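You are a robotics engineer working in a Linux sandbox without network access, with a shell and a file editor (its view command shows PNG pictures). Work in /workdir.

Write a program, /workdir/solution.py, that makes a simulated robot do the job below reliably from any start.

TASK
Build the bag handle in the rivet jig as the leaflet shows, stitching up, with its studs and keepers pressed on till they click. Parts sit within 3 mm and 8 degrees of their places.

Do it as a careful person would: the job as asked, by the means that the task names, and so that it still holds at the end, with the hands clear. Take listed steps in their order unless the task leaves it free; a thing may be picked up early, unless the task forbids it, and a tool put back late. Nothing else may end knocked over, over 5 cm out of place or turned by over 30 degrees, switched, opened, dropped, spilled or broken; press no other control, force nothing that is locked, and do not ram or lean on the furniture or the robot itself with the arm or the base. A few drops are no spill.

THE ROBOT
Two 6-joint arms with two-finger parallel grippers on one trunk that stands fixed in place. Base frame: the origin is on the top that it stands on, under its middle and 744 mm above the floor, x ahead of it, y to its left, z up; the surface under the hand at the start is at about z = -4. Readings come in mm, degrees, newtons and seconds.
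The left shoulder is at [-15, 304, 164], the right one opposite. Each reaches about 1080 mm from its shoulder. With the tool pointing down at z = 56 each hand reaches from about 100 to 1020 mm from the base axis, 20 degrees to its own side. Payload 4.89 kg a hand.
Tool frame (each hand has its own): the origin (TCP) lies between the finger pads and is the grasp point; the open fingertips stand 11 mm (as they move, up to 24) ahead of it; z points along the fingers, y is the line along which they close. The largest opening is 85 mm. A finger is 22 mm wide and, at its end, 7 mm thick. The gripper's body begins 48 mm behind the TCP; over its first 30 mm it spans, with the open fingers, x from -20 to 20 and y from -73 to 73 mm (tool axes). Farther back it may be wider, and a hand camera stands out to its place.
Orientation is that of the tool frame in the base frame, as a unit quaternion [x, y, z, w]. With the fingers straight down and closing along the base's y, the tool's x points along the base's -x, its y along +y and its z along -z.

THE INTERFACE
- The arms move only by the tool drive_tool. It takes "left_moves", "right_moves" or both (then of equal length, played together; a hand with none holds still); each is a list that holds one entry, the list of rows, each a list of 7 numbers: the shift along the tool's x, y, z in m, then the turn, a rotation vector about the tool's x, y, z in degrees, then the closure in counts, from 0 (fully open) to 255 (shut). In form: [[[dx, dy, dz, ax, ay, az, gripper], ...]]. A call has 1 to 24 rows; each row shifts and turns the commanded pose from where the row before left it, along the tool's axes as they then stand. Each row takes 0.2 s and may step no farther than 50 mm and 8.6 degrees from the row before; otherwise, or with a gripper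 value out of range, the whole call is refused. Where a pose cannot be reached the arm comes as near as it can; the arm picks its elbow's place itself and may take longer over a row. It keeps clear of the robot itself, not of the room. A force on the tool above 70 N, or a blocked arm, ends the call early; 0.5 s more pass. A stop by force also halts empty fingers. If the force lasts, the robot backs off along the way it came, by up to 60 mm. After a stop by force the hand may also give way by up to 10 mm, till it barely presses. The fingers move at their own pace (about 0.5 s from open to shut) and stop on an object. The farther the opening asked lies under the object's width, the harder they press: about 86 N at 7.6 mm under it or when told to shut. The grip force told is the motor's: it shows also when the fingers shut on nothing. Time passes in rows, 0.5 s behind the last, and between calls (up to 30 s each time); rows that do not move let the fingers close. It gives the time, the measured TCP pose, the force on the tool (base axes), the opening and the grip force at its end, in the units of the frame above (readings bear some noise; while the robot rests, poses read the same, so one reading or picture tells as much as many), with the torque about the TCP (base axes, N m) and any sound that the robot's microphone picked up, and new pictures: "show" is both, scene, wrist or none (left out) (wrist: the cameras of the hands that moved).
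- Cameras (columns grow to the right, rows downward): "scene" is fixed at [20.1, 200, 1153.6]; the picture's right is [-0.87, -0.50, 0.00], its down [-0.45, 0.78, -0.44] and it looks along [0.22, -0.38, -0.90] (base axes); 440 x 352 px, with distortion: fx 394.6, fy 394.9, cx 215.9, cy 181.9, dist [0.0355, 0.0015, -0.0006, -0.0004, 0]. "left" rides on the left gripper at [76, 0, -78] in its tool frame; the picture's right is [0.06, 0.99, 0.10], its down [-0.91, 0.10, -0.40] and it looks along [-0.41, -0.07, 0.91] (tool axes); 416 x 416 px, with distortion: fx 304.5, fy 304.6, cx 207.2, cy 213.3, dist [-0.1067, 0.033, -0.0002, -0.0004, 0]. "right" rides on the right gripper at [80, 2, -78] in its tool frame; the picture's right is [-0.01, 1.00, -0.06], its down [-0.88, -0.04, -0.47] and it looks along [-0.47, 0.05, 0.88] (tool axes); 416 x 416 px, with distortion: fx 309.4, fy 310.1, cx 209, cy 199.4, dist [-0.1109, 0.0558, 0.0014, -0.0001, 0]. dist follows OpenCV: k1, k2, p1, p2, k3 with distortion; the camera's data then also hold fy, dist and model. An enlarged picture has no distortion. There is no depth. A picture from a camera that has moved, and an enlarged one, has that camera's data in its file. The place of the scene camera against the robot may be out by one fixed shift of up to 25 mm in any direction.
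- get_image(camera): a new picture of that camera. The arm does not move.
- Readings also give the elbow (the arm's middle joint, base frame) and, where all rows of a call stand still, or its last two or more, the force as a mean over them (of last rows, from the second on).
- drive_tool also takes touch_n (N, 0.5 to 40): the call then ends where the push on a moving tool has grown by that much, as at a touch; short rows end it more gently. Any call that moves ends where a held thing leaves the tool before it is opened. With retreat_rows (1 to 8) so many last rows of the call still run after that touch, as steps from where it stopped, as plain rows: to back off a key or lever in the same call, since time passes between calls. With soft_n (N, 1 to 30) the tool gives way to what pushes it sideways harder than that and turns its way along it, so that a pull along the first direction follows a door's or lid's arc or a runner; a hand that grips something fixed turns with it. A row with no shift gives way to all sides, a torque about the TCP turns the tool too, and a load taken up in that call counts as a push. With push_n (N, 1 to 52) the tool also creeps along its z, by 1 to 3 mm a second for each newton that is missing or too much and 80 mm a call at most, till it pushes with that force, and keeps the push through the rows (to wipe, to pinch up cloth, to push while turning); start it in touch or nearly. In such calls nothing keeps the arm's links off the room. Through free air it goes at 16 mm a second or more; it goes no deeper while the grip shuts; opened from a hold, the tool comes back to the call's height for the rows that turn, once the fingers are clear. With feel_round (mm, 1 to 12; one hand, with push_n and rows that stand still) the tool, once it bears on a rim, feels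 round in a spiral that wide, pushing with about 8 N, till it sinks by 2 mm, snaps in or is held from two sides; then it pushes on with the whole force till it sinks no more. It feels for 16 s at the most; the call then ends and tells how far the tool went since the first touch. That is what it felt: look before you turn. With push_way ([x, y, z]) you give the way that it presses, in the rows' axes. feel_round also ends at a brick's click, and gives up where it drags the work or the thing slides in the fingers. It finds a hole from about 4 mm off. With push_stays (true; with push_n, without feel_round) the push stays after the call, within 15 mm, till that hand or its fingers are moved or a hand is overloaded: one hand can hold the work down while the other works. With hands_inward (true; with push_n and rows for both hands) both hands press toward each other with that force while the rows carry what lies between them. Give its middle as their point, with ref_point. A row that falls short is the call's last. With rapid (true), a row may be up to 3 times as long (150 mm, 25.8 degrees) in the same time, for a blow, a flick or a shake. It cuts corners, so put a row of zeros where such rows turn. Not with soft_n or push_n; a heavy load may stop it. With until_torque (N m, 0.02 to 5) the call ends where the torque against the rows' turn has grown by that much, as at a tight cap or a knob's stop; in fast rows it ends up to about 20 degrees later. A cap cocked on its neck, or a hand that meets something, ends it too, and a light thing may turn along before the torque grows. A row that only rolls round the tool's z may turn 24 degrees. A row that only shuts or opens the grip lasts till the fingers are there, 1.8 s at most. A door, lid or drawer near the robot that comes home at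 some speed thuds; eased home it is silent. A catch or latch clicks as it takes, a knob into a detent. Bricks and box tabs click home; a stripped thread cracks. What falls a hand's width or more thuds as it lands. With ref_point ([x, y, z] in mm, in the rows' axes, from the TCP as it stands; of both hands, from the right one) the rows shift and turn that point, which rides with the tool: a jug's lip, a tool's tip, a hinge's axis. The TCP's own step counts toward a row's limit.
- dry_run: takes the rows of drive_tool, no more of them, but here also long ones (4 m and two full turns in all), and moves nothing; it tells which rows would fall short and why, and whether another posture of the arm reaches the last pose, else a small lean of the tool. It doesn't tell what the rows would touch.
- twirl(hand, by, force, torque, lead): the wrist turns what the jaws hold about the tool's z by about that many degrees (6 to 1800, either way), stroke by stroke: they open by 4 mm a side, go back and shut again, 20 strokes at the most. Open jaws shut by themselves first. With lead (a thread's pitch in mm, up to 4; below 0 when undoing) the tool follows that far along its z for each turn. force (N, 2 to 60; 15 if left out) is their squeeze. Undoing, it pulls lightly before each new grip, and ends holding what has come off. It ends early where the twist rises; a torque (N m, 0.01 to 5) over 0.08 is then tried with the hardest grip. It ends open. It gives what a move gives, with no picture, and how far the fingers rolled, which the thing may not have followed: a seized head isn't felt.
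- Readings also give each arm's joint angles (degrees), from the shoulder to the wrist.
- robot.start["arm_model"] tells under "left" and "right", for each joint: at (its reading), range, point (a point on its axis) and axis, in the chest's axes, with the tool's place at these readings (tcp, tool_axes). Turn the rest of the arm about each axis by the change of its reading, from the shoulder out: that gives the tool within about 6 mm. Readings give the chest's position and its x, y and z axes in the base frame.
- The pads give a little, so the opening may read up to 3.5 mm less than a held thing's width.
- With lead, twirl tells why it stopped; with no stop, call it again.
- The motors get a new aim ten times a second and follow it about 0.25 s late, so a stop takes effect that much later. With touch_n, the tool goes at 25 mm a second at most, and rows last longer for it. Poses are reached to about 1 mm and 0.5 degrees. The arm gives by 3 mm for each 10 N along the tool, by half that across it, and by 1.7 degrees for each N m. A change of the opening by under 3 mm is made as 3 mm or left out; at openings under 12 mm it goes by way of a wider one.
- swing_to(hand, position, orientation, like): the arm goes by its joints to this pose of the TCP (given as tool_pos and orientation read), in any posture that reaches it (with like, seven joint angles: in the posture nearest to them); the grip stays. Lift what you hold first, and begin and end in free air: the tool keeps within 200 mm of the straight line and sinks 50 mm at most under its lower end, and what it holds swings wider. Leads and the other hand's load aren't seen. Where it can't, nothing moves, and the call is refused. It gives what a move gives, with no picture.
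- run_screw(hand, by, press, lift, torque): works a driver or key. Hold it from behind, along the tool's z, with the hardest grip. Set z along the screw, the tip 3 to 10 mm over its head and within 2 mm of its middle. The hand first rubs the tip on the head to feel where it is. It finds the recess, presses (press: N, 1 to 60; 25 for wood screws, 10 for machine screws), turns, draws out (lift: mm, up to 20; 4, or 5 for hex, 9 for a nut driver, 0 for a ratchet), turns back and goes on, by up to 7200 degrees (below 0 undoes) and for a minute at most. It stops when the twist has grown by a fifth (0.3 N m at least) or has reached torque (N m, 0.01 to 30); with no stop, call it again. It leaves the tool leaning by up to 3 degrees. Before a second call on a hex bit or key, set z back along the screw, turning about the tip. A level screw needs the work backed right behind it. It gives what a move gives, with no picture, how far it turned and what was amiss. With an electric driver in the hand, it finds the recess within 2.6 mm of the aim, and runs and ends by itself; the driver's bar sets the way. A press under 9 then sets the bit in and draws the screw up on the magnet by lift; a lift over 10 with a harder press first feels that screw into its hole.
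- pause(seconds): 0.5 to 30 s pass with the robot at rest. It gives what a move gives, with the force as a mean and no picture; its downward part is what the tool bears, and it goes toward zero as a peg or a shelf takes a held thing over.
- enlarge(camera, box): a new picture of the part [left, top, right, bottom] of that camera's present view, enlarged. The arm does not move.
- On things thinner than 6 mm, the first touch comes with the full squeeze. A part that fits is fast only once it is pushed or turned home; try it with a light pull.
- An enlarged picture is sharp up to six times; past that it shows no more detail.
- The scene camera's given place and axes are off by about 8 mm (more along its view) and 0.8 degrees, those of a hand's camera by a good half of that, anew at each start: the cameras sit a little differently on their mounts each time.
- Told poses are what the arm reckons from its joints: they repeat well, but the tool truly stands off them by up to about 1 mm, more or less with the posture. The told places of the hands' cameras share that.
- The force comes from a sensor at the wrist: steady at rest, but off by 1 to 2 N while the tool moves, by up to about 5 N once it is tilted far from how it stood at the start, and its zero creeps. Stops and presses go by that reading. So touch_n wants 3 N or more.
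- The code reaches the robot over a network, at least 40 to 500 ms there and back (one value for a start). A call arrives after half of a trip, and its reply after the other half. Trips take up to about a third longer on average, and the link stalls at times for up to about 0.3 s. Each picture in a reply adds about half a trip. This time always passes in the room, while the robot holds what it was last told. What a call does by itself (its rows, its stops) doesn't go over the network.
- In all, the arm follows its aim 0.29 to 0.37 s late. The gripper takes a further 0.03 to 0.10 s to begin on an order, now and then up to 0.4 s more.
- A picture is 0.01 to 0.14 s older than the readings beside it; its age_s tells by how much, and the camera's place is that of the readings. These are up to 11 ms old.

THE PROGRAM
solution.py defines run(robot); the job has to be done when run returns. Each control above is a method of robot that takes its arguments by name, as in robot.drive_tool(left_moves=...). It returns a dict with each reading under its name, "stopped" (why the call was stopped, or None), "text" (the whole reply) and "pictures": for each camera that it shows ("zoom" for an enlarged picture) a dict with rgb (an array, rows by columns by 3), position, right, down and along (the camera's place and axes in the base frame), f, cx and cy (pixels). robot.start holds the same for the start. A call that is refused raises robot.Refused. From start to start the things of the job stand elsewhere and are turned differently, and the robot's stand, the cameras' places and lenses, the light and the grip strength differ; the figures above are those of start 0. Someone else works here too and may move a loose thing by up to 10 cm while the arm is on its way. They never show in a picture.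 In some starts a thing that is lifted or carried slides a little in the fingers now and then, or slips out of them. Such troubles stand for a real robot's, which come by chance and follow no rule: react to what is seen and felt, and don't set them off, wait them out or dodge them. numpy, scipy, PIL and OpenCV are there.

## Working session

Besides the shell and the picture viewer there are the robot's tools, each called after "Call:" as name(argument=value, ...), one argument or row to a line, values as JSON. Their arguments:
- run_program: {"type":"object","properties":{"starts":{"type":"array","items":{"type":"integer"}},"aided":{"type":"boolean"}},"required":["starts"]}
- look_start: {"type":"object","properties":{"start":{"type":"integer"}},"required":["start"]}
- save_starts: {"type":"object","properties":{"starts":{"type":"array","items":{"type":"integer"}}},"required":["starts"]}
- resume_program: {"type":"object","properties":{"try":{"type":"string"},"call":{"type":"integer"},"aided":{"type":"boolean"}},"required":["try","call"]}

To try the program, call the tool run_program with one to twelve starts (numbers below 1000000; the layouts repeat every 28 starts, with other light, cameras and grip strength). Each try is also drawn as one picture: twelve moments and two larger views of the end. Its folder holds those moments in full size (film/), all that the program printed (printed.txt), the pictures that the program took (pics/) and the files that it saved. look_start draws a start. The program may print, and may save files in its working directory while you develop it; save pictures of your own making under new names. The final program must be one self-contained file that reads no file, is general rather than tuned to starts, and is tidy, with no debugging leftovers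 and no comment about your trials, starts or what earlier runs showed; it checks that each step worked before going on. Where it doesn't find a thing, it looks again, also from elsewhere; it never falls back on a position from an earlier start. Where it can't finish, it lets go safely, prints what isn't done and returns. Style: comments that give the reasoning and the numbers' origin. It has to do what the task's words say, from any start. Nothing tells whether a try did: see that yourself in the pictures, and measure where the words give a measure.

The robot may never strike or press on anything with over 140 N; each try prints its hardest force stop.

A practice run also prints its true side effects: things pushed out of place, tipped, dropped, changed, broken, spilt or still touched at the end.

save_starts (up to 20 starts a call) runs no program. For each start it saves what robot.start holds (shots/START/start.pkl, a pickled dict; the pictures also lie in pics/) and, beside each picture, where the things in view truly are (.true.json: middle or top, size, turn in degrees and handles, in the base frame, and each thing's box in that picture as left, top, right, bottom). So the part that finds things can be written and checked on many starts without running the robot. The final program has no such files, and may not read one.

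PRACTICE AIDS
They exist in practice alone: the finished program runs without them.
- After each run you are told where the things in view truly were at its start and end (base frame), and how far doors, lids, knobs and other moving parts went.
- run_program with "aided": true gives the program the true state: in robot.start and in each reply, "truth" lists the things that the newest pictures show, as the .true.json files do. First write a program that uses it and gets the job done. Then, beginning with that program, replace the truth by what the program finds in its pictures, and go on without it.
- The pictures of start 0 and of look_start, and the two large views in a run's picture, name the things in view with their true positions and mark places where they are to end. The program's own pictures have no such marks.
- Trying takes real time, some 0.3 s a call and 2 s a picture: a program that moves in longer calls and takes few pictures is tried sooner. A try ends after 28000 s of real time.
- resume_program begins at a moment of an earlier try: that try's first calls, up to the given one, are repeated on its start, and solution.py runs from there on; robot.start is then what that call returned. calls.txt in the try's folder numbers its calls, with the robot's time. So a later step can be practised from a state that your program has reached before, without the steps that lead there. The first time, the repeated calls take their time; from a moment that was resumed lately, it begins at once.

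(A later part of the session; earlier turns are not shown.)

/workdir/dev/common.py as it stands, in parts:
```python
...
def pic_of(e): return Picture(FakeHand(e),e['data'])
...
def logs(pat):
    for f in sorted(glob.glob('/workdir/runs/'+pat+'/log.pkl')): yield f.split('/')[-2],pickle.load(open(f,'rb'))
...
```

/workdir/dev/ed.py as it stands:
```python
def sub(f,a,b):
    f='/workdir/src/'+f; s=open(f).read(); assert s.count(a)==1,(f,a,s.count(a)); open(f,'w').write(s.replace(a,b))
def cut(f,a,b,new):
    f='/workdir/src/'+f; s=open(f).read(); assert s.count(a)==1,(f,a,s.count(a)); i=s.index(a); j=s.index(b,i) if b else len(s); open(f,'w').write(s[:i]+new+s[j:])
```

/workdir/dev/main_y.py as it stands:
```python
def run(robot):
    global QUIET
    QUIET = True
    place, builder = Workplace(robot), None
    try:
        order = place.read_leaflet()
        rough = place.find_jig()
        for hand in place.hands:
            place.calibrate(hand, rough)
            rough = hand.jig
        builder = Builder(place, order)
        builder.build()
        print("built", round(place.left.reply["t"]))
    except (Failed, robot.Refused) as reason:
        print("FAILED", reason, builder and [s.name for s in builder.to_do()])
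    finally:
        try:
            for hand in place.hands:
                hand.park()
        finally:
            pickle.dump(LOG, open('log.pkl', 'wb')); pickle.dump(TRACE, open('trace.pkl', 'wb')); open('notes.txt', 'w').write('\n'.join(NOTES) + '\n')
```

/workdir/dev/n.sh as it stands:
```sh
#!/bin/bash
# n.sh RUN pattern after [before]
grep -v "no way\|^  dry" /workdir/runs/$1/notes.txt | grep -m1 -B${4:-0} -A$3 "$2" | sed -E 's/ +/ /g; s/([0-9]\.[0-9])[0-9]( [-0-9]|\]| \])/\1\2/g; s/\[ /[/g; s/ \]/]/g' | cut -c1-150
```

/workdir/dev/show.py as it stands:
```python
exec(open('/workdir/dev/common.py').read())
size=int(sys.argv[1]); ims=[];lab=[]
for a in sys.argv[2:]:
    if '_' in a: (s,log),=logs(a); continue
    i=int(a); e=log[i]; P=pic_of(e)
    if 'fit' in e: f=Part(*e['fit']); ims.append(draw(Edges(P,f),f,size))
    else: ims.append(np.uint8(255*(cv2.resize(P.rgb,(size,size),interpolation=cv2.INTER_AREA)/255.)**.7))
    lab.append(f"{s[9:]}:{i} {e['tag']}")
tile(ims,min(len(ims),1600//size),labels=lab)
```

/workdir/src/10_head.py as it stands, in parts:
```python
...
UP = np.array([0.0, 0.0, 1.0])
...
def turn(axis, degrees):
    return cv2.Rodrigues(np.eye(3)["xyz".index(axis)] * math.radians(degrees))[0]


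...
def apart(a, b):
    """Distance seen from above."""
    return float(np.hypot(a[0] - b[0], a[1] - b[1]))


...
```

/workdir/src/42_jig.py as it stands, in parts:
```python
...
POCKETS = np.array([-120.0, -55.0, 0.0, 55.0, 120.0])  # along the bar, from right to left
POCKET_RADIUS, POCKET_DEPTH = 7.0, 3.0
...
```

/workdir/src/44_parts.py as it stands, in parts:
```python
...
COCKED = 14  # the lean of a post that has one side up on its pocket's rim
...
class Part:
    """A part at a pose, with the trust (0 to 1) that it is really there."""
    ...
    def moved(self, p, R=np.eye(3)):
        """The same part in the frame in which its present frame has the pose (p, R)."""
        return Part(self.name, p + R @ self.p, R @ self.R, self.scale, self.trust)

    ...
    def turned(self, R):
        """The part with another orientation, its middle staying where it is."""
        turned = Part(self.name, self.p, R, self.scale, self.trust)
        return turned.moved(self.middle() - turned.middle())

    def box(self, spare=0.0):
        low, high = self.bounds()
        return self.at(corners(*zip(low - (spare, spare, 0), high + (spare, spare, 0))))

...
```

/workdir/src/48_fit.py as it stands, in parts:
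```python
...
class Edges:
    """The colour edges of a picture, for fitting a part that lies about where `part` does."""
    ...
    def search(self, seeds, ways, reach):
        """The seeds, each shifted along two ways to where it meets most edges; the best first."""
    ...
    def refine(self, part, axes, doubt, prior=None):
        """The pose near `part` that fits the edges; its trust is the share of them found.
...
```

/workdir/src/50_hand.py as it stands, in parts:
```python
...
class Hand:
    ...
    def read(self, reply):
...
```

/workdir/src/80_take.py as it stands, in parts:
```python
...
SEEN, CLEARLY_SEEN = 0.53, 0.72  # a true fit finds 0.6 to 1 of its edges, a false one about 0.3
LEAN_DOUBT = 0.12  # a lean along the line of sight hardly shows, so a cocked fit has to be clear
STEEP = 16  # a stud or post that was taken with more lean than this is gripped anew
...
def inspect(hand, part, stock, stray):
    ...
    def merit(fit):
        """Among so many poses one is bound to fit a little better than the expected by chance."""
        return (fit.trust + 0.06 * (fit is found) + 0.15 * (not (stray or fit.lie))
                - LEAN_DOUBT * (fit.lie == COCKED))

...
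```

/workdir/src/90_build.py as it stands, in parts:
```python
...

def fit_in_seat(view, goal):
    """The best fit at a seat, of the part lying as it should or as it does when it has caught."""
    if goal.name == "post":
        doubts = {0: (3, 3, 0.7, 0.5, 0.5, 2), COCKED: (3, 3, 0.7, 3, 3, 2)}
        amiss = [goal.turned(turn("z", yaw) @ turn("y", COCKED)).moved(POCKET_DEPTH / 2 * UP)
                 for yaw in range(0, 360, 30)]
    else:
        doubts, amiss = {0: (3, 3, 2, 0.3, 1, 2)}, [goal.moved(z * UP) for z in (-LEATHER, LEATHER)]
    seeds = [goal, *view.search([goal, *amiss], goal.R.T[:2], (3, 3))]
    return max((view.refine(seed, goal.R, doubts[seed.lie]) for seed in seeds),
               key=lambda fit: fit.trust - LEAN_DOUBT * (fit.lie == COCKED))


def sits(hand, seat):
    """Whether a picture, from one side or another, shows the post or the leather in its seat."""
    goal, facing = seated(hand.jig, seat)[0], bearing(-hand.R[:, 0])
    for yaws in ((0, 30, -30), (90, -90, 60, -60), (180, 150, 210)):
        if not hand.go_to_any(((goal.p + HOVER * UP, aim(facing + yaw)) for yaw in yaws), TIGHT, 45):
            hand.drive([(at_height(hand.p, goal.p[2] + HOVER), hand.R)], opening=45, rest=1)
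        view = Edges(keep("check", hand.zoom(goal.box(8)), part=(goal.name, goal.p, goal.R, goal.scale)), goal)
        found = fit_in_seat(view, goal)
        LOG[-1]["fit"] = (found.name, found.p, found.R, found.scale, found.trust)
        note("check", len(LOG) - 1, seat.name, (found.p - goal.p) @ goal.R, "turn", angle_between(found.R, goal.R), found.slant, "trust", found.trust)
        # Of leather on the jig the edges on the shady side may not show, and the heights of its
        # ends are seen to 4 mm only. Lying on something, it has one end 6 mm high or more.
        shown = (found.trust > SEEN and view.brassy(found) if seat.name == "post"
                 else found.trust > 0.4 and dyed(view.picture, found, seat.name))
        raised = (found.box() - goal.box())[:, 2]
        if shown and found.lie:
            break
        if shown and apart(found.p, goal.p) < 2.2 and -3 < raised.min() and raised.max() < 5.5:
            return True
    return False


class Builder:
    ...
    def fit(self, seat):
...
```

```bash
cd /workdir && grep -l DRAG runs/039*/notes.txt; dev/n.sh 039_start4 "could not be got" 8 5; echo; dev/n.sh 039_start16 "stitched strip could not be got" 8 5; echo;  dev/n.sh 039_start16 "tab was not gripped" 12 4; grep -h "^check.* tab" runs/039*/notes.txt | cut -c1-100
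```

```text
runs/039_start4/notes.txt
inspect 61 beige [331.6 68.4 0.03] [0.3 1.2 -1.3] yaw 0.01 slant 0.03 trust 0.9 0.98 stray
 >> 441.3 stopped in row 4 (left hand): touch
 bumped [-0.0 -0.2 7.48] [-0.5 0.2 1.4]
 >> 447.0 stopped in row 9 (left hand): touch
DRAG [25.0 -4.2 23.8] [-2.1 0.3 6.1]
MISHAP the beige strip could not be got between the fingers [341.7 -33.4 26.9] 449.6
view 62 left [374.1 50.7 313.7] 1021 t 458.0
view 63 left [226.8 32.0 321.1] 941 t 462.9
hover beige 1.0 [356.3 64.9 0.54] left 0 25 0 (180, 0, 0) t 466.6
inspect 64 beige [356.0 64.4 0.13] [-0.3 -0.4 -0.4] yaw 0.37 slant 0.0 trust 1.0 1.0 stray
 grip [-0.2 -0.5 0.68] w 0.1 18.8 [-0.5 -0.2 3.2] [0.7 0.2 23.4]
held 65 [0.5 -0.1 23.3] [-0.1 -0.1 -0.1] [0.0 0.28 -0.0] trust 0.9 0.94 w 24.8
check 66 post [0.3 0.14 0.0] turn 0.0 0.01 trust 0.71
check 67 post [-0.5 -0.1 0.37] turn 0.2 0.27 trust 0.85

inspect 133 black [350.0 -176.2 19.7] [-25.8 31.8 1.9] yaw 2.22 slant 0.0 trust 0.1 0.17 stray
hover black 0.94 [421.2 -186.3 -0.1] right 0 25 0 (0, 0, 0) t 1109.2
inspect 134 black [422.3 -186.7 -0.9] [1.0 -0.3 -0.8] yaw -0.1 slant 0.01 trust 0.9 0.99 stray
 >> 1115.6 stopped in row 4 (right hand): touch
 bumped [-0.0 -0.4 4.57] [-0.2 -0.2 0.8]
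MISHAP the stitched strip could not be got between the fingers [422.3 -187.2 26.5] 1115.6
view 135 right [357.7 -277.8 317.4] 969 t 1123.1
view 136 right [180.8 -70.0 335.4] 813 t 1134.7
hover black 1.0 [422.3 -186.7 -0.1] left -75 25 0 (0, 0, 0) t 1140.8
inspect 137 black [422.0 -186.8 -1.0] [-0.2 -0.1 -0.9] yaw -0.05 slant 0.0 trust 1.0 1.0 stray
 grip [0.3 0.2 0.9] w -0.0 26.3 [-0.4 0.3 3.3] [-78.0 0.03 24.1]
held 138 [-77.1 -0.0 24.1] [0.9 -0.5 -0.0] [0.0 0.24 0.3] trust 0.6 0.66 w 25.9
turn over 459
 handover [-37.1 331.6 308.8 79.2 88.9 -86.2] [8.8 533.3 208.2 -102.3 61.4 -92.0] None 25.9 [3.5 2.4 -0.8] [1.8 -3.1 -0.1]

inspect 96 tab [369.3 -138.6 1.3] [-0.1 0.52 0.5] yaw 0.15 slant 4.0 trust 0.9 0.93 stray
 >> 778.0 stopped in row 4 (left hand): touch
 bumped [-0.1 0.86 2.0] [-0.6 -0.5 0.9]
 grip [-0.2 0.86 4.1] w -2.3 0.9 [-1.4 0.5 4.8] [-8.8 0.04 26.4]
MISHAP the ring tab was not gripped as planned [367.3 -128.2 27.1] 779.2
view 97 left [491.6 -194.9 200.4] 1089 t 786.1
view 98 left [271.2 -183.7 229.4] 1022 t 791.0
hover tab 1.0 [369.2 -138.5 1.86] left -8 25 0 (180, 0, 0) t 800.9
inspect 99 tab [369.2 -139.2 1.07] [0.0 -0.7 -0.7] yaw -0.16 slant 3.45 trust 0.7 0.91 stray
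 >> 807.4 stopped in row 4 (left hand): touch
 bumped [0.4 0.36 1.7] [-0.3 -0.4 0.7]
 grip [0.4 0.36 1.7] w -3.0 0.1 [0. 0.1 -0.2] [8.3 0.45 24.2]
MISHAP the ring tab was not gripped as planned [367.9 -129.5 24.7] 808.8
view 100 left [461.7 -117.8 179.7] 1089 t 816.2
view 101 left [399.8 -117.7 240.6] 1019 t 826.0
hover tab 1.0 [369.2 -139.1 1.55] left -8 25 0 (0, -16, 0) t 832.5
inspect 102 tab [381.1 -146.4 1.57] [11.8 -7.3 0.02] yaw 0.95 slant 0.0 trust 0.0 0.0 stray
check 110 tab [-0.52  0.28  0.96] turn 1.63 0.23 trust 0.59
check 143 tab [-0.45 -0.88  0.3 ] turn 2.33 0.05 trust 0.76
check 147 tab [-1.93 -1.    1.8 ] turn 2.15 0.43 trust 0.63
check 148 tab [-0.25 -0.12  0.64] turn 1.15 0.27 trust 0.55
check 154 tab [ 0.11  3.27 -6.33] turn 1.9 0.14 trust 0.68
check 155 tab [-2.13  0.79 -2.94] turn 2.69 1.19 trust 0.65
check 156 tab [-0.51  0.44  0.42] turn 2.08 0.15 trust 0.76
check 157 tab [-1.18 -1.82  1.12] turn 1.3 0.3 trust 0.5
check 171 tab [-1.02 -0.94 -1.66] turn 1.23 0.74 trust 0.64
check 172 tab [ 0.11 -1.65  0.42] turn 1.82 0.1 trust 0.51
check 180 tab [-1.61 -0.04 -0.68] turn 2.13 0.09 trust 0.78
check 181 tab [-1.38 -1.64  2.2 ] turn 1.5 0.12 trust 0.48
check 66 tab [-0.93 -0.99  0.43] turn 3.66 0.49 trust 0.64
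check 86 tab [ 0.6  -0.01  0.18] turn 0.07 0.01 trust 0.82
check 90 tab [-0.37  0.03 -0.78] turn 2.6 0.08 trust 0.49
check 91 tab [0.54 0.84 1.01] turn 0.05 0.05 trust 0.64
check 99 tab [-1.01 -0.81 -0.17] turn 1.95 0.21 trust 0.48
check 100 tab [ 0.23 -0.3   0.14] turn 0.17 0.02 trust 0.66
check 107 tab [ 0.35 -0.32  0.27] turn 0.17 0.17 trust 0.81
check 124 tab [-0.3  -0.09  0.28] turn 0.37 0.17 trust 0.78
check 129 tab [ 1.04 -0.21 -0.25] turn 0.11 0.1 trust 0.79
check 130 tab [ 0.02 -0.27 -0.72] turn 0.87 0.83 trust 0.83
check 143 tab [-0.02  0.71  1.56] turn 0.78 0.74 trust 0.62
check 144 tab [-1.8   2.19 -5.68] turn 0.66 0.66 trust 0.7
check 145 tab [ 0.32  0.27 -0.32] turn 0.42 0.21 trust 0.67
check 155 tab [ 0.79 -0.45 -0.36] turn 0.07 0.07 trust 0.61
check 156 tab [0.38 0.51 0.25] turn 0.31 0.02 trust 0.72
check 162 tab [ 1.75  2.33 -6.09] turn 0.12 0.1 trust 0.61
check 163 tab [-0.64  0.35 -3.06] turn 0.37 0.37 trust 0.67
check 164 tab [1.13 0.05 0.77] turn 0.26 0.23 trust 0.72
check 165 tab [ 0.98  3.03 -6.26] turn 0.73 0.54 trust 0.72
check 166 tab [-1.16  1.05 -2.95] turn 0.55 0.53 trust 0.66
check 167 tab [0.35 0.27 0.36] turn 0.31 0.12 trust 0.72
check 88 tab [-0.74  0.17  0.47] turn 1.61 0.28 trust 0.86
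check 103 tab [0.01 0.39 0.46] turn 0.38 0.38 trust 0.7
check 107 tab [-0.62  0.18  0.03] turn 1.72 0.19 trust 0.78
check 108 tab [0.02 1.63 2.22] turn 1.19 1.02 trust 0.68
check 116 tab [-0.59  0.03  0.01] turn 1.71 0.19 trust 0.76
check 117 tab [-0.29  0.93  1.01] turn 0.67 0.52 trust 0.66
check 138 tab [-0.02 -0.24  0.98] turn 1.81 0.3 trust 0.72
check 139 tab [-1.01 -1.31  0.05] turn 1.06 0.3 trust 0.39
check 140 tab [-2.24 -2.45  2.92] turn 0.37 0.19 trust 0.51
check 141 tab [-0.44 -1.71  0.33] turn 1.56 0.09 trust 0.54
check 148 tab [-0.2  -0.14  0.58] turn 1.7 0.23 trust 0.72
check 149 tab [-1.01 -1.39  0.38] turn 1.25 0.11 trust 0.37
check 150 tab [-2.43 -2.53  3.08] turn 0.37 0.26 trust 0.48
check 151 tab [-0.49 -1.79  0.11] turn 1.59 0.08 trust 0.54
```

```bash
cd /workdir && python3 dev/show.py 330 039_start4 139 140 141 138; cp out/a.png out/b.png;  python3 dev/show.py 330 039_start16 162 163 164 144; python3 -c "
import cv2,numpy as np
cv2.imwrite('out/a.png',np.vstack([cv2.imread('out/b.png'),cv2.imread('out/a.png')]))"
```

```text
(no output)
```

View /workdir/out/a.png

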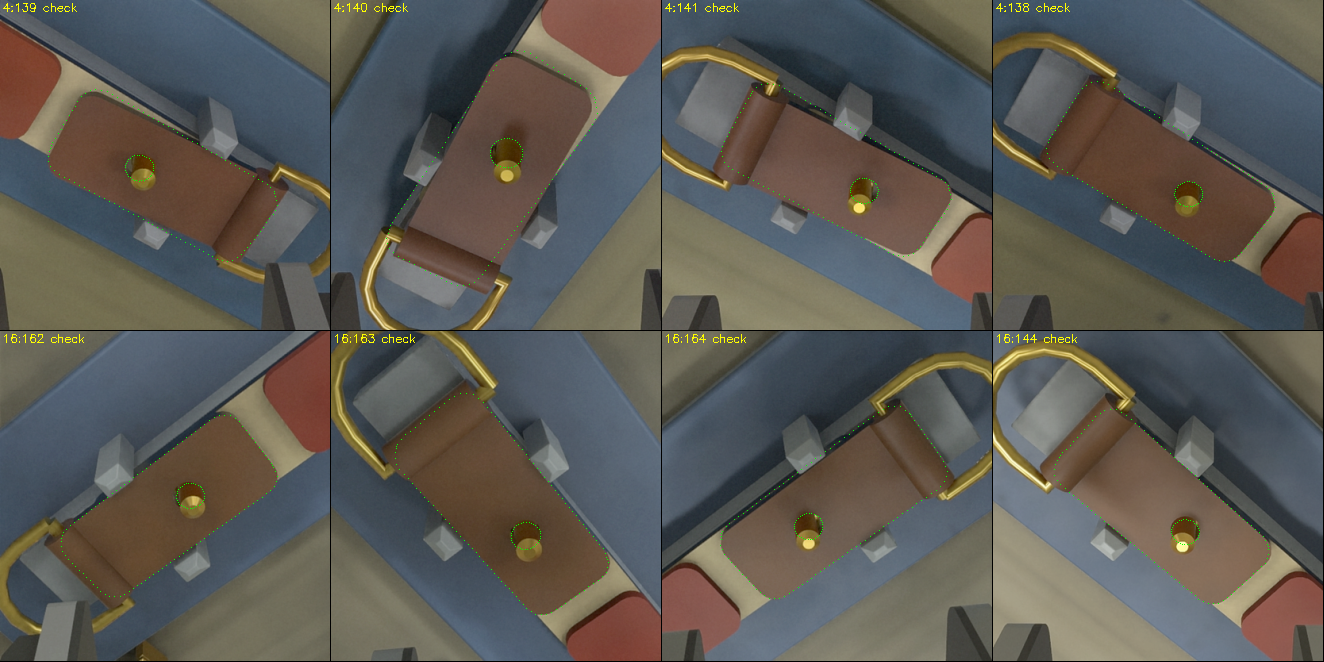

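```bash
cd /workdir && cat > dev/sit4.py <<'E'
exec(open('/workdir/dev/common.py').read())
old=fit_in_seat
def new(view, goal):
    doubt=(3,3,0.5,0.3,1,2)
    level=[goal.turned(goal.R@turn('z',a)) for a in ((-3,0,3) if goal.name=='tab' else (0,))]
    amiss=[goal.moved(z*UP) for z in (7,14)]
    seeds=[goal,*view.search(level+amiss,goal.R.T[:2],(3,3))]
    fits=[view.refine(s,goal.R,doubt) for s in seeds]
    new.up=max([f.trust for f in fits if f.p[2]>goal.p[2]+4]+[0])
    return max(fits,key=lambda f:f.trust-LEAN_DOUBT*(f.p[2]>goal.p[2]+4))
def ok(found,goal):
    raised = (found.box() - goal.box())[:, 2]
    return found.trust>.4 and apart(found.p, goal.p) < 2.2 and -3 < raised.min() and raised.max() < 5.5
C=collections.Counter()
for run,log in logs(sys.argv[1]):
    for i,e in enumerate(log):
        if e['tag']!='check' or e['part'][0] not in('tab','core','beige','black'): continue
        goal=Part(*e['part']); v=Edges(pic_of(e),goal); a=old(v,goal); b=new(v,goal)
        C[goal.name,bool(ok(a,goal)),bool(ok(b,goal))]+=1
        if not ok(b,goal) or not ok(a,goal) and goal.name!='tab': print(run,i,goal.name,ok(a,goal),ok(b,goal),(b.p-goal.p)@goal.R,round(b.slant,1),round(b.trust,2),round(new.up,2))
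print(sorted(C.items()))
E
time python3 dev/sit4.py '03[3-9]*'
```

```text
033_start22 110 black False True [-1.26 -0.31  0.48] 0.4 0.74 0.79
033_start22 119 core False False [ 0.9  -0.04  0.98] 3.1 0.89 0.7
033_start22 127 tab True False [ 3.03 -0.15  6.79] 0.3 0.62 0.62
033_start22 132 beige False False [ 1.69 -0.52  6.21] 2.3 0.94 0.94
033_start23 53 black False False [-2.68 -0.03  0.7 ] 1.0 0.81 0.76
033_start23 54 black False True [ 2.1  -0.2   0.88] 1.6 0.71 0.72
033_start23 55 black False True [-0.99 -1.73  0.77] 0.6 0.69 0.75
033_start23 69 core False True [-0.66 -0.55 -0.78] 1.3 0.82 0.52
033_start23 86 beige False True [-0.37 -0.28  1.19] 0.9 0.95 0.82
035_start3 76 black True False [ 0.09 -0.1   0.42] 1.4 0.81 0.76
036_start9 188 black False False [0.52 0.46 0.11] 1.5 0.83 0.64
036_start9 189 black False True [ 0.72  0.73 -0.08] 0.1 0.68 0.52
038_start16 123 core False True [-0.35 -0.19 -0.3 ] 0.1 0.62 0.6
039_start10 178 core False True [-0.13 -0.56 -0.42] 0.2 0.63 0.57
039_start16 127 core False True [-0.76  0.47 -0.53] 0.0 0.68 0.64
[(('beige', False, False), 1), (('beige', False, True), 1), (('beige', True, True), 29), (('black', False, False), 2), (('black', False, True), 4), (('black', True, False), 1), (('black', True, True), 26), (('core', False, False), 1), (('core', False, True), 4), (('core', True, True), 49), (('tab', False, True), 15), (('tab', True, False), 1), (('tab', True, True), 89)]
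real	0m31.037s
user	0m29.910s
sys	0m1.155s
```

```bash
cd /workdir && sed -i 's/doubt=(3,3,0.5,0.3,1,2)/doubt=(3,3,2 if goal.kind.holes==5 else .5,0.3,1,2)/; s/for a in ((-3,0,3) if goal.name==.tab. else (0,))/for a in np.array((-3,0,3))\/goal.kind.holes/' dev/sit4.py && python3 dev/sit4.py '0[23]*'
```

```text
Traceback (most recent call last):
  File "/workdir/dev/sit4.py", line 17, in <module>
    if e['tag']!='check' or e['part'][0] not in('tab','core','beige','black'): continue
                            ~^^^^^^^^
KeyError: 'part'
```

```bash
cd /workdir && sed -i "s/if e\['tag'\]!='check' or/if e['tag']!='check' or 'part' not in e or/" dev/sit4.py && python3 dev/sit4.py '0[23]*'
```

```text
033_start22 110 black False False [ 0.04 -0.14  3.57] 1.6 0.85 0.74
033_start22 119 core False False [ 0.9  -0.04  0.98] 3.1 0.89 0.7
033_start22 127 tab True False [ 3.03 -0.15  6.79] 0.3 0.62 0.62
033_start22 132 beige False False [ 0.62 -0.49  3.98] 2.0 0.97 0.97
033_start23 53 black False False [-1.45 -0.17  2.97] 1.7 0.85 0.77
033_start23 54 black False True [ 1.49 -0.14  2.64] 0.8 0.72 0.83
033_start23 55 black False False [-0.47 -0.46  3.3 ] 1.3 0.76 0.8
033_start23 69 core False True [-0.66 -0.55 -0.78] 1.3 0.82 0.52
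033_start23 86 beige False False [ 0.46 -0.31  3.28] 1.7 0.95 0.87
036_start9 188 black False True [0.24 0.4  1.36] 1.0 0.85 0.76
036_start9 189 black False False [ 1.24  2.48 -3.34] 1.2 0.73 0.56
038_start16 123 core False True [-0.35 -0.19 -0.3 ] 0.1 0.62 0.6
039_start10 178 core False True [-0.13 -0.56 -0.42] 0.2 0.63 0.57
039_start16 127 core False True [-0.76  0.47 -0.53] 0.0 0.68 0.64
[(('beige', False, False), 2), (('beige', True, True), 46), (('black', False, False), 4), (('black', False, True), 2), (('black', True, True), 47), (('core', False, False), 1), (('core', False, True), 4), (('core', True, True), 66), (('tab', False, True), 15), (('tab', True, False), 1), (('tab', True, True), 122)]
```

```bash
cd /workdir && python3 - <<'E'
exec(open('dev/ed.py').read())
cut('90_build.py','def fit_in_seat(','def sits(','''def fit_in_seat(view, goal):
    """The best fit at a seat, of the part lying as it should or as it does when it has caught."""
    if goal.name == "post":
        doubts = {0: (3, 3, 0.7, 0.5, 0.5, 2), COCKED: (3, 3, 0.7, 3, 3, 2)}
        poses = [goal.turned(turn("z", yaw) @ turn("y", COCKED)).moved(POCKET_DEPTH / 2 * UP)
                 for yaw in range(0, 360, 30)] + [goal]
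    else:  # only a long strip shows its height well; the others are tried at certain heights
        doubts = {0: (3, 3, 2 if goal.kind.holes == len(POCKETS) else 0.5, 0.3, 1, 2)}
        poses = [goal.turned(goal.R @ turn("z", yaw / goal.kind.holes)).moved(z * UP)
                 for yaw in (-3, 0, 3) for z in (0, 7, 14)]
    seeds = [goal, *view.search(poses, goal.R.T[:2], (3, 3))]
    return max((view.refine(seed, goal.R, doubts[seed.lie]) for seed in seeds),
               key=lambda fit: fit.trust - DEPTH_DOUBT * (fit.lie > 0 or fit.p[2] > goal.p[2] + 4))


''')
sub('80_take.py','LEAN_DOUBT = 0.12  # a lean along the line of sight hardly shows, so a cocked fit has to be clear','DEPTH_DOUBT = 0.12  # depth hardly shows, so a cocked or raised fit has to be this much better')
sub('80_take.py','LEAN_DOUBT *','DEPTH_DOUBT *')
E
dev/mk.sh dev/main_y.py; grep -n "note(\|keep(\|odd(\|LOG\|RINGS\|TRUTH\|first = " src/*.py | grep -v 15_debug | cut -c1-110 | wc -l
```

```text
46
```

Call:
run_program(
  starts=[200,201,202,203,204,205],
)

```text
start 200: the program ran to its end; ended at 1077 s after 626 calls; force stops 0; side effects: none; picture: runs/040_start200/film.png
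truly, at the start (base frame, mm): beige lining strip middle [370.0, 411.0, 19.0], turned -1.0 degrees; red core strip middle [370.0, 467.0, 19.0], turned -175.0 degrees; stitched black top strip middle [362.0, 345.0, 19.0], turned 173.0 degrees; brown ring tab middle [205.0, -223.0, 19.0], turned -108.0 degrees; brown ring tab middle [265.0, -243.0, 19.0], turned -108.0 degrees; brass rivet post middle [382.0, -184.0, 9.0], turned 17.0 degrees; brass rivet post middle [395.0, -71.0, 9.0], turned -38.0 degrees; brass keeper middle [441.0, -20.0, 5.0], turned -132.0 degrees; silver dome stud middle [442.0, 214.0, 6.0], turned 57.0 degrees; silver dome stud middle [421.0, -207.0, 6.0], turned -132.0 degrees; leaflet middle [622.0, -63.0, 143.0], turned -94.0 degrees; leather rest middle [366.0, 406.0, 9.0], turned -92.0 degrees
truly, at the end (base frame, mm): beige lining strip middle [274.0, 55.0, 23.0], turned -98.0 degrees; red core strip middle [274.0, 55.0, 27.0], turned 82.0 degrees; stitched black top strip middle [274.0, 54.0, 30.0], turned 82.0 degrees; brown ring tab middle [255.0, -82.0, 27.0], turned -98.0 degrees; brown ring tab middle [293.0, 192.0, 27.0], turned 84.0 degrees; brass keeper middle [286.0, 140.0, 29.0], turned -98.0 degrees; silver dome stud middle [258.0, -63.0, 38.0], turned -73.0 degrees; silver dome stud middle [291.0, 172.0, 38.0], turned -121.0 degrees; silver dome stud middle [266.0, 1.0, 38.0], turned -20.0 degrees; silver dome stud middle [282.0, 108.0, 38.0], turned -21.0 degrees; silver dome stud middle [274.0, 54.0, 38.0], turned -95.0 degrees; leather rest middle [366.0, 406.0, 9.0], turned -92.0 degrees; tab rest middle [236.0, -230.0, 8.0], turned -108.0 degrees
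Trying again: the dome stud was not gripped as planned.
built 1072

start 201: the program ran to its end; ended at 852 s after 486 calls; force stops 0; side effects: none; picture: runs/040_start201/film.png
truly, at the start (base frame, mm): stitched black top strip middle [373.0, 496.0, 19.0], turned 31.0 degrees; red core strip middle [358.0, 553.0, 19.0], turned -161.0 degrees; beige lining strip middle [397.0, 437.0, 19.0], turned 26.0 degrees; brown ring tab middle [229.0, -189.0, 18.0], turned -111.0 degrees; brown ring tab middle [287.0, -228.0, 18.0], turned -99.0 degrees; brass rivet post middle [437.0, 8.0, 9.0], turned 117.0 degrees; brass rivet post middle [200.0, 114.0, 9.0], turned -115.0 degrees; brass rivet post middle [425.0, -153.0, 9.0], turned -34.0 degrees; brass keeper middle [447.0, -109.0, 5.0], turned -14.0 degrees; brass keeper middle [493.0, -224.0, 5.0], turned -131.0 degrees; silver dome stud middle [388.0, -108.0, 6.0], turned -90.0 degrees; silver dome stud middle [424.0, 79.0, 6.0], turned -63.0 degrees; silver dome stud middle [419.0, -304.0, 6.0], turned -129.0 degrees; silver dome stud middle [354.0, 111.0, 6.0], turned 97.0 degrees; leaflet middle [636.0, 183.0, 131.0], turned -80.0 degrees; tab rest middle [258.0, -197.0, 8.0], turned -111.0 degrees
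truly, at the end (base frame, mm): stitched black top strip middle [279.0, 115.0, 23.0], turned -86.0 degrees; red core strip middle [279.0, 115.0, 26.0], turned 94.0 degrees; beige lining strip middle [279.0, 115.0, 30.0], turned -86.0 degrees; brown ring tab middle [271.0, 255.0, 26.0], turned 88.0 degrees; brown ring tab middle [289.0, -26.0, 26.0], turned -86.0 degrees; brass rivet post middle [280.0, 114.0, 28.0], turned -120.0 degrees; brass keeper middle [273.0, 203.0, 29.0], turned 94.0 degrees; brass keeper middle [285.0, 27.0, 29.0], turned -86.0 degrees; silver dome stud middle [271.0, 235.0, 39.0], turned -15.0 degrees; silver dome stud middle [283.0, 59.0, 39.0], turned -119.0 degrees; silver dome stud middle [276.0, 169.0, 39.0], turned -34.0 degrees; silver dome stud middle [288.0, -7.0, 39.0], turned -77.0 degrees; silver dome stud middle [280.0, 114.0, 39.0], turned 91.0 degrees; leather rest middle [376.0, 497.0, 8.0], turned -68.0 degrees; tab rest middle [258.0, -197.0, 8.0], turned -111.0 degrees; leaflet middle [636.0, 183.0, 131.0], turned -80.0 degrees
built 679

start 202: the program ran to its end; ended at 1055 s after 659 calls; force stops 0; side effects: none; picture: runs/040_start202/film.png
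truly, at the start (base frame, mm): beige lining strip middle [315.0, 396.0, 19.0], turned -8.0 degrees; red core strip middle [324.0, 515.0, 19.0], turned 178.0 degrees; stitched black top strip middle [318.0, 451.0, 19.0], turned -13.0 degrees; brown ring tab middle [52.0, -121.0, 18.0], turned -146.0 degrees; brown ring tab middle [113.0, -147.0, 18.0], turned -131.0 degrees; brass rivet post middle [421.0, 249.0, 8.0], turned 37.0 degrees; brass rivet post middle [441.0, 212.0, 8.0], turned 33.0 degrees; brass keeper middle [178.0, -178.0, 4.0], turned 163.0 degrees; brass keeper middle [368.0, 84.0, 4.0], turned -3.0 degrees; silver dome stud middle [138.0, 95.0, 5.0], turned -173.0 degrees; silver dome stud middle [227.0, -222.0, 5.0], turned 169.0 degrees; silver dome stud middle [387.0, -44.0, 5.0], turned -75.0 degrees; silver dome stud middle [328.0, -155.0, 5.0], turned -116.0 degrees; leaflet middle [568.0, -12.0, 131.0], turned -102.0 degrees; leather rest middle [319.0, 452.0, 8.0], turned -93.0 degrees
truly, at the end (base frame, mm): beige lining strip middle [266.0, 106.0, 21.0], turned -101.0 degrees; red core strip middle [267.0, 106.0, 25.0], turned 79.0 degrees; stitched black top strip middle [267.0, 106.0, 28.0], turned 79.0 degrees; brown ring tab middle [240.0, -27.0, 25.0], turned -101.0 degrees; brown ring tab middle [293.0, 238.0, 25.0], turned 79.0 degrees; brass keeper middle [283.0, 189.0, 27.0], turned -101.0 degrees; brass keeper middle [250.0, 23.0, 27.0], turned 78.0 degrees; silver dome stud middle [277.0, 158.0, 37.0], turned -179.0 degrees; silver dome stud middle [257.0, 53.0, 37.0], turned 112.0 degrees; silver dome stud middle [244.0, -8.0, 37.0], turned 74.0 degrees; silver dome stud middle [290.0, 219.0, 37.0], turned 39.0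 degrees; silver dome stud middle [267.0, 106.0, 37.0], turned -95.0 degrees; leather rest middle [319.0, 452.0, 8.0], turned -93.0 degrees
Trying again: the core strip slipped out of the fingers.
Trying again: the core strip slipped out of the fingers.
Trying again: the core strip slipped out of the fingers.
built 631

start 203: the program ran to its end; ended at 1061 s after 680 calls; force stops 0; side effects: none; picture: runs/040_start203/film.png
truly, at the start (base frame, mm): beige lining strip middle [264.0, 261.0, 11.0], turned 173.0 degrees; red core strip middle [274.0, 380.0, 11.0], turned -21.0 degrees; stitched black top strip middle [266.0, 316.0, 11.0], turned 176.0 degrees; brown ring tab middle [266.0, -263.0, 11.0], turned -103.0 degrees; brown ring tab middle [327.0, -277.0, 11.0], turned -103.0 degrees; brass rivet post middle [409.0, 81.0, 2.0], turned 103.0 degrees; brass rivet post middle [358.0, 29.0, 2.0], turned 106.0 degrees; brass rivet post middle [435.0, -150.0, 2.0], turned 120.0 degrees; brass keeper middle [482.0, -343.0, -2.0], turned -137.0 degrees; silver dome stud middle [402.0, -314.0, -1.0], turned 22.0 degrees; silver dome stud middle [372.0, -64.0, -1.0], turned 70.0 degrees; silver dome stud middle [369.0, -153.0, -1.0], turned 157.0 degrees; silver dome stud middle [196.0, -102.0, -1.0], turned 105.0 degrees; silver dome stud middle [396.0, -373.0, -1.0], turned 57.0 degrees; leaflet middle [640.0, -20.0, 126.0], turned -94.0 degrees; tab rest middle [297.0, -267.0, 1.0], turned -103.0 degrees
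truly, at the end (base frame, mm): stitched black top strip middle [281.0, -6.0, 23.0], turned -87.0 degrees; brown ring tab middle [273.0, 131.0, 19.0], turned 93.0 degrees; brown ring tab middle [289.0, -143.0, 19.0], turned -87.0 degrees; brass keeper middle [276.0, 80.0, 21.0], turned 93.0 degrees; brass keeper middle [286.0, -92.0, 21.0], turned -87.0 degrees; silver dome stud middle [281.0, -6.0, 31.0], turned 59.0 degrees; silver dome stud middle [274.0, 112.0, 31.0], turned 128.0 degrees; silver dome stud middle [287.0, -124.0, 31.0], turned 138.0 degrees; silver dome stud middle [278.0, 48.0, 31.0], turned 137.0 degrees; silver dome stud middle [283.0, -60.0, 31.0], turned -161.0 degrees; leather rest middle [267.0, 318.0, 1.0], turned -93.0 degrees; tab rest middle [297.0, -267.0, 1.0], turned -103.0 degrees
Trying again: the beige strip slipped out of the fingers.
Trying again: the stitched strip slipped out of the fingers.
Trying again: the stitched strip lay with its stitching down.
built 1051

start 204: the program ran to its end; ended at 1585 s after 978 calls; force stops 1, the hardest at 70 N; side effects: none; picture: runs/040_start204/film.png
truly, at the start (base frame, mm): beige lining strip middle [221.0, 173.0, 9.0], turned -18.0 degrees; red core strip middle [254.0, 297.0, 9.0], turned 177.0 degrees; stitched black top strip middle [241.0, 233.0, 9.0], turned -19.0 degrees; brown ring tab middle [350.0, -461.0, 10.0], turned -82.0 degrees; brown ring tab middle [398.0, -423.0, 10.0], turned -51.0 degrees; brass rivet post middle [460.0, -208.0, 0.0], turned 137.0 degrees; brass rivet post middle [500.0, -280.0, 0.0], turned -118.0 degrees; brass rivet post middle [389.0, -217.0, 0.0], turned -140.0 degrees; brass keeper middle [394.0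, -159.0, -4.0], turned 53.0 degrees; brass keeper middle [448.0, -135.0, -4.0], turned -98.0 degrees; silver dome stud middle [350.0, -46.0, -3.0], turned -22.0 degrees; silver dome stud middle [468.0, -341.0, -3.0], turned 70.0 degrees; silver dome stud middle [185.0, -378.0, -3.0], turned -45.0 degrees; silver dome stud middle [422.0, -496.0, -3.0], turned -59.0 degrees; leaflet middle [606.0, 7.0, 126.0], turned -81.0 degrees
truly, at the end (base frame, mm): beige lining strip middle [261.0, -111.0, 14.0], turned -76.0 degrees; red core strip middle [261.0, -111.0, 18.0], turned 104.0 degrees; stitched black top strip middle [261.0, -111.0, 21.0], turned 104.0 degrees; brown ring tab middle [295.0, -249.0, 18.0], turned -80.0 degrees; brown ring tab middle [227.0, 27.0, 18.0], turned 103.0 degrees; brass keeper middle [240.0, -25.0, 20.0], turned 104.0 degrees; brass keeper middle [283.0, -198.0, 20.0], turned -76.0 degrees; silver dome stud middle [261.0, -111.0, 30.0], turned -36.0 degrees; silver dome stud middle [291.0, -229.0, 30.0], turned 82.0 degrees; silver dome stud middle [247.0, -56.0, 30.0], turned 117.0 degrees; silver dome stud middle [275.0, -166.0, 30.0], turned -22.0 degrees; silver dome stud middle [232.0, 8.0, 30.0], turned 3.0 degrees; tab rest middle [379.0, -440.0, -1.0], turned -50.0 degrees; leather rest middle [236.0, 232.0, -1.0], turned -107.0 degrees
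Trying again: the rivet post is not seen in its seat.
Trying again: the rivet post was not gripped as planned.
Trying again: the rivet post was not gripped as planned.
Trying again: the rivet post could not be got between the fingers.
Trying again: the rivet post slipped out of the fingers.
Trying again: the rivet post does not go into its seat.
Trying again: the ring tab is not seen in its seat.
Trying again: the ring tab could not be got between the fingers.
Trying again: the ring tab slipped out of the fingers.
Trying again: the stitched strip slipped out of the fingers.
Trying again: the stitched strip slipped out of the fingers.
Trying again: the stitched strip lay with its stitching down.
Trying again: the keeper slipped out of the fingers.
built 1580

start 205: the program ran to its end; ended at 1460 s after 768 calls; force stops 0; side effects: none; picture: runs/040_start205/film.png
truly, at the start (base frame, mm): beige lining strip middle [488.0, 324.0, 11.0], turned -176.0 degrees; red core strip middle [484.0, 394.0, 11.0], turned 8.0 degrees; stitched black top strip middle [484.0, 268.0, 11.0], turned -180.0 degrees; brown ring tab middle [93.0, -138.0, 10.0], turned -135.0 degrees; brown ring tab middle [137.0, -181.0, 10.0], turned -135.0 degrees; brass rivet post middle [331.0, -48.0, 1.0], turned -176.0 degrees; brass rivet post middle [378.0, -208.0, 1.0], turned -129.0 degrees; brass rivet post middle [255.0, -309.0, 1.0], turned 37.0 degrees; brass rivet post middle [70.0, -275.0, 1.0], turned 56.0 degrees; brass rivet post middle [300.0, -373.0, 1.0], turned -107.0 degrees; brass keeper middle [291.0, -254.0, -3.0], turned 48.0 degrees; brass keeper middle [233.0, 85.0, -3.0], turned 11.0 degrees; silver dome stud middle [404.0, 123.0,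 -2.0], turned 9.0 degrees; silver dome stud middle [279.0, -194.0, -2.0], turned 52.0 degrees; silver dome stud middle [453.0, 47.0, -2.0], turned 176.0 degrees; silver dome stud middle [411.0, -279.0, -2.0], turned 8.0 degrees
truly, at the end (base frame, mm): beige lining strip middle [282.0, 36.0, 16.0], turned 78.0 degrees; red core strip middle [282.0, 36.0, 20.0], turned -102.0 degrees; stitched black top strip middle [282.0, 36.0, 24.0], turned -102.0 degrees; brown ring tab middle [313.0, 183.0, 20.0], turned 77.0 degrees; brown ring tab middle [250.0, -110.0, 20.0], turned -102.0 degrees; brass keeper middle [291.0, -254.0, -3.0], turned 48.0 degrees; brass keeper middle [233.0, 85.0, -3.0], turned 11.0 degrees; silver dome stud middle [295.0, 93.0, 33.0], turned 27.0 degrees; silver dome stud middle [270.0, -22.0, 33.0], turned 84.0 degrees; silver dome stud middle [255.0, -90.0, 33.0], turned 138.0 degrees; silver dome stud middle [282.0, 36.0, 33.0], turned 11.0 degrees; leather rest middle [487.0, 328.0, 0.0], turned -90.0 degrees
Trying again: the rivet post does not go into its seat.
Trying again: the rivet post was not gripped as planned.
Trying again: the dome stud slipped out of the fingers.
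FAILED no dome stud was found within reach ['stud', 'keeper', 'keeper']
```

```bash
cd /workdir && dev/n.sh 040_start205 "stud slipped" 60 6 | grep -v "^view" | cut -c1-135 | head -50; tail -12 runs/040_start202/notes.txt | cut -c1-150; tail -8 runs/040_start202/calls.txt | cut -c1-150; grep -c . runs/040_start202/calls.txt; tail -150 runs/040_start202/calls.txt | awk '{print $3,$4,$5}' | cut -c1-30 | tail -3
```

```text
check 90 black [-0.5 -0.1 0.07] turn 0.1 0.13 trust 0.86
hover stud 0.97 [403.3 123.9 -8.7] left 0 15 0 (60, 0, 0) t 698.9
inspect 91 stud [402.8 123.7 -8.7] [-0.5 -0.1 -0.0] yaw -0.0 slant 0.0 trust 0.7 0.7 
 grip [-0.1 0.01 -0.0] w -0.5 19.8 [-0.6 -0.5 1.1] [-0.2 0.05 24.5]
held 92 [-0.5 0.13 23.2] [-0.3 0.1 -1.3] [-0. -0.9 -0.] trust 0.6 0.88 w 15.5
 >> 717.7 stopped in row 9 (left hand): the held thing left the tool
MISHAP the dome stud slipped out of the fingers [320.5 -22.7 77.7] 717.7
hover stud 1.0 [320.7 -22.7 -8.7] left 0 15 -7 (240, 0, 0) t 734.2
inspect 95 stud [294.0 -15.4 11.3] [-26.6 7.33 20.0] yaw 59.33 slant 129.99 trust -0.0 0.24 stray
hover stud 0.97 [452.8 46.6 -8.7] left 0 15 0 (60, 0, 0) t 739.1
inspect 96 stud [454.1 46.6 -8.7] [1.2 -0.0 0.] yaw 0.0 slant 0.0 trust 0.6 0.64 
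 grip [-0.3 0.34 0.1] w -0.2 25.7 [0.4 -0.4 0.8] [0.0 0.44 24.8]
held 97 [-0.4 -0. 24.4] [-0.5 -0.0 -0.3] [0. 0.0 -0.] trust 0.8 0.88 w 15.8
carry stud -120.0 yaw 79.95 cost 63.3 63.35
held 98 [0.1 0.17 24.4] [0.6 0.17 -0.0] [-0. -0.0 -0.] trust 0.9 0.95 w 15.8
 >> 758.8 stopped in row 8 (left hand): touch
PLACE stud [-0.1 -0.7 1.74] [-0.1 -0.4 2.3]
 >> 767.1 stopped in row 11 (left hand): touch
 top [0.2 -0.7 1.47] [-0.5 -0.6 2.1]
 press 12 [254.5 -90.4 63.9] [-0.4 -0.6 10.6]
 press 22 [255. -90.8 63.5] [-1.2 0.1 20.1]
 press 32 [255.8 -91.8 63.3] [-2.1 2.1 34.]
 press 42 [255.8 -91.8 63.1] [-2. 1.7 40.4]
 >> 777.5 heard: snap
 press 50 [255.7 -91.5 62.5] [-5.2 6.7 49.4]
hover stud 0.96 [277.9 -194.0 -8.7] left 0 15 0 (60, 0, 0) t 785.3
inspect 99 stud [278.7 -193.2 -8.7] [0.7 0.79 0.] yaw 0.0 slant 0.0 trust 0.6 0.6 
 grip [-0. 0.3 0.08] w -0.2 20.9 [-0.1 -0.4 1.4] [-0.3 -0.1 24.7]
held 100 [-1.0 -0.2 24.4] [-0.6 -0.2 -0.2] [0. 0.0 -0.] trust 0.6 0.66 w 15.8
carry stud -55.0 yaw -120.3 cost 0.6 0.66
held 101 [-0.7 -0.0 24.4] [0.3 0.2 -0.0] [0. -0.0 -0.] trust 0.7 0.79 w 15.8
PLACE stud [0.3 0.05 1.9] [-1.1 0.4 5.3]
 >> 813.7 stopped in row 12 (left hand): touch
 top [0.3 0.11 1.5] [-0.7 -0.2 1.5]
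 press 12 [269.9 -21.4 64.1] [-0.7 0. 10.5]
 press 22 [270.7 -22.1 63.6] [-2.1 0.5 22.7]
 >> 819.9 heard: snap
 press 32 [270.5 -22.2 62.6] [-4.2 2.8 31.9]
hover stud 0.96 [410.3 -280.1 -8.7] left 0 15 0 (180, 0, 0) t 826.5
inspect 102 stud [410.0 -278.6 -8.7] [-0.3 1.5 -0.0] yaw -0.0 slant 0.0 trust 0.6 0.65 
 grip [-0.4 -0.1 -0.0] w -0.2 20.8 [0.2 -0.6 1.3] [-0.2 0.44 24.5]
held 103 [-0.8 0.03 24.4] [-0.5 0.03 -0.0] [-0. 0.0 0.] trust 0.5 0.57 w 15.8
carry stud 0.0 yaw -120.13 cost 0.2 0.21
held 104 [-0.3 0.07 24.5] [0.5 0.04 0.0] [0. -0. -0.] trust 0.8 0.88 w 15.8
 >> 847.2 stopped in row 9 (left hand): touch
PLACE stud [-0.0 0.21 1.7] [-0.1 -0.6 1.7]
 >> 855.4 stopped in row 11 (left hand): touch
 top [0.2 -0.6 1.67] [0.1 0.3 1.2]
 press 12 [282.3 34.8 63.9] [-0.2 0.2 12.7]
 press 22 [283.2 34.4 63.7] [-0.3 1.1 21.]
  press 32 [284.2 192.2  30.3] [-2.1 -2.4 30.9]
  press 42 [284.1 192.8  30.3] [-3.9 -6.4 42.8]
  press 50 [284.2 192.9  30.3] [-2.5 -5.6 49.5]
  press 52 [284.2 192.9  30.2] [-3.  -7.1 54.2]
   >> 1036.4 stopped in row 12 (right hand): touch
  top [ 0.5  -0.44  0.28] [ 0.5  0.6 -0.7]
  press 12 [283.6 189.8  56.2] [-1.6 -3.4 12.5]
  press 22 [283.7 190.2  56. ] [-2.9 -6.2 21.5]
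  press 32 [283.8 190.4  55.7] [-2.  -8.5 32.1]
  press 42 [284.1 190.5  55.4] [ -3.9 -10.1  43.2]
   >> 1046.7 heard: snap
  press 50 [283.9 190.5  54.5] [ -5.5 -13.8  50.4]
652 1040.5 s drive_tool
653 1042.6 s drive_tool
654 1044.7 s drive_tool
655 1046.7 s drive_tool
656 1048.2 s drive_tool
657 1049.2 s drive_tool
658 1049.4 s dry_run
659 1054.4 s drive_tool
659
s drive_tool 
s dry_run 
s drive_tool 
```

```bash
cd /workdir && grep -A70 "carry keeper 87.5" runs/040_start202/notes.txt | grep -v "press [123]2" | sed -E 's/ +/ /g' | cut -c1-110 | head -34; grep "^hover stud\|^inspect" runs/040_start205/notes.txt | tail -52 | sed -E 's/ +/ /g; s/([0-9])\.[0-9]+( |\])/\1\2/g' | grep hover | cut -c1-60 | head -30 | tr '\n' ';';  python3 dev/show.py 390 040_start205 93 94 95 108
```

```text
carry keeper 87.5 yaw -0.31 cost 1.91 1.91
held 110 [-1.48 0.26 27.01] [-0.19 0.25 -0.39] [ 0.01 -0.02 0. ] trust 0.92 0.92 w 30.7
 >> 956.2 stopped in row 10 (right hand): touch
PLACE keeper [-0.33 -0.12 -0.04] [ 0.4 0.4 -0.5]
 press 42 [285.2 195.2 31.7] [ 0.5 -0.2 30.1]
 press 50 [285.2 195.1 30.1] [-2.7 -5.8 49. ]
 press 52 [285.3 195.1 30.1] [-2.8 -6.8 51.4]
 >> 978.7 stopped in row 4 (right hand): touch
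 press 42 [283.9 193.7 30.1] [-1.6 -6.7 42.5]
 press 50 [283.9 193.8 30.1] [-2.5 -9.1 49.7]
 press 52 [283.9 193.8 30.1] [-2.7 -9.6 52.1]
 >> 996.2 stopped in row 5 (right hand): touch
 press 42 [284.2 193.4 30. ] [-4. -7. 43.1]
 press 50 [284.3 193.5 30. ] [-5.1 -9.2 50.1]
 press 52 [284.3 193.6 30. ] [-5.5 -9.7 50.3]
 >> 1013.9 stopped in row 5 (right hand): touch
 press 42 [284.1 192.8 30.3] [-3.9 -6.4 42.8]
 press 50 [284.2 192.9 30.3] [-2.5 -5.6 49.5]
 press 52 [284.2 192.9 30.2] [-3. -7.1 54.2]
 >> 1036.4 stopped in row 12 (right hand): touch
 top [ 0.5 -0.44 0.28] [ 0.5 0.6 -0.7]
 press 42 [284.1 190.5 55.4] [ -3.9 -10.1 43.2]
 >> 1046.7 heard: snap
 press 50 [283.9 190.5 54.5] [ -5.5 -13.8 50.4]
hover stud 0 [350 23 -8] left 0 15 0 (140, 0, 0) t 868.2;hover stud 0 [152 327 -8] right 0 15 0 (0, 16, 0) t 938.3;hover stud 0 [153 508 -8] left 0 15 0 (0, 32, 0) t 964.7;hover stud 0 [ 155 -377 -8] left 0 15 0 (20, 16, 0) t 988.4;hover stud 0 [ 155 -510 -8] right 0 15 0 (20, 32, 0) t 1021.;hover stud 0 [280 22 25] left 0 15 0 (80, 8, 0) t 1039.8;hover stud 0 [267 -37 25] left 0 15 0 (100, 8, 0) t 1044.7;hover stud 0 [ 34 522 -8] left 0 15 -7 (20, 32, 0) t 1064.7;hover stud 0 [244 79 -8] right 0 15 0 (280, -24, 0) t 1096.9;hover stud 0 [ 175 -621 -8] right 0 15 0 (80, -8, 0) t 1115.;hover stud 0 [459 313 -8] left 0 15 0 (140, 0, 0) t 1131.7;hover stud 0 [ 36 -55 -8] right 0 15 0 (0, 16, 0) t 1142.4;hover stud 0 [ 152 -328 -8] left 0 15 0 (0, 16, 0) t 1159.3;hover stud 0 [ 153 -374 -8] left 0 15 0 (340, 16, 0) t 1164.;hover stud 0 [644 634 -8] left 0 15 0 (300, 16, 0) t 1176.6;hover stud 0 [ 31 521 -8] left 0 15 -7 (40, 32, 0) t 1210.6;hover stud 0 [ 157 -342 -8] left 0 15 0 (60, 16, 0) t 1239.5;hover stud 0 [ 303 -262 -8] left 0 15 0 (60, 0, 0) t 1244.1;hover stud 0 [ 154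 -377 -8] left 0 15 0 (340, 16, 0) t 1249.;hover stud 0 [150 327 -8] right 0 15 0 (220, 16, 0) t 1288.9;hover stud 0 [345 125 -0] right 0 15 0 (160, 0, 0) t 1342.6;hover stud 0 [561 161 -8] right 0 15 -7 (180, 8, 0) t 1348.8;hover stud 0 [311 -28 -0] left 0 15 0 (160, 0, 0) t 1356.4;hover stud 0 [522 663 -8] left 0 15 0 (200, 16, 0) t 1384.0;hover stud 0 [483 665 -8] left 0 15 0 (180, 8, 0) t 1388.4;hover stud 0 [118 336 -8] right 0 15 -7 (300, 24, 0) t 1438.;
```

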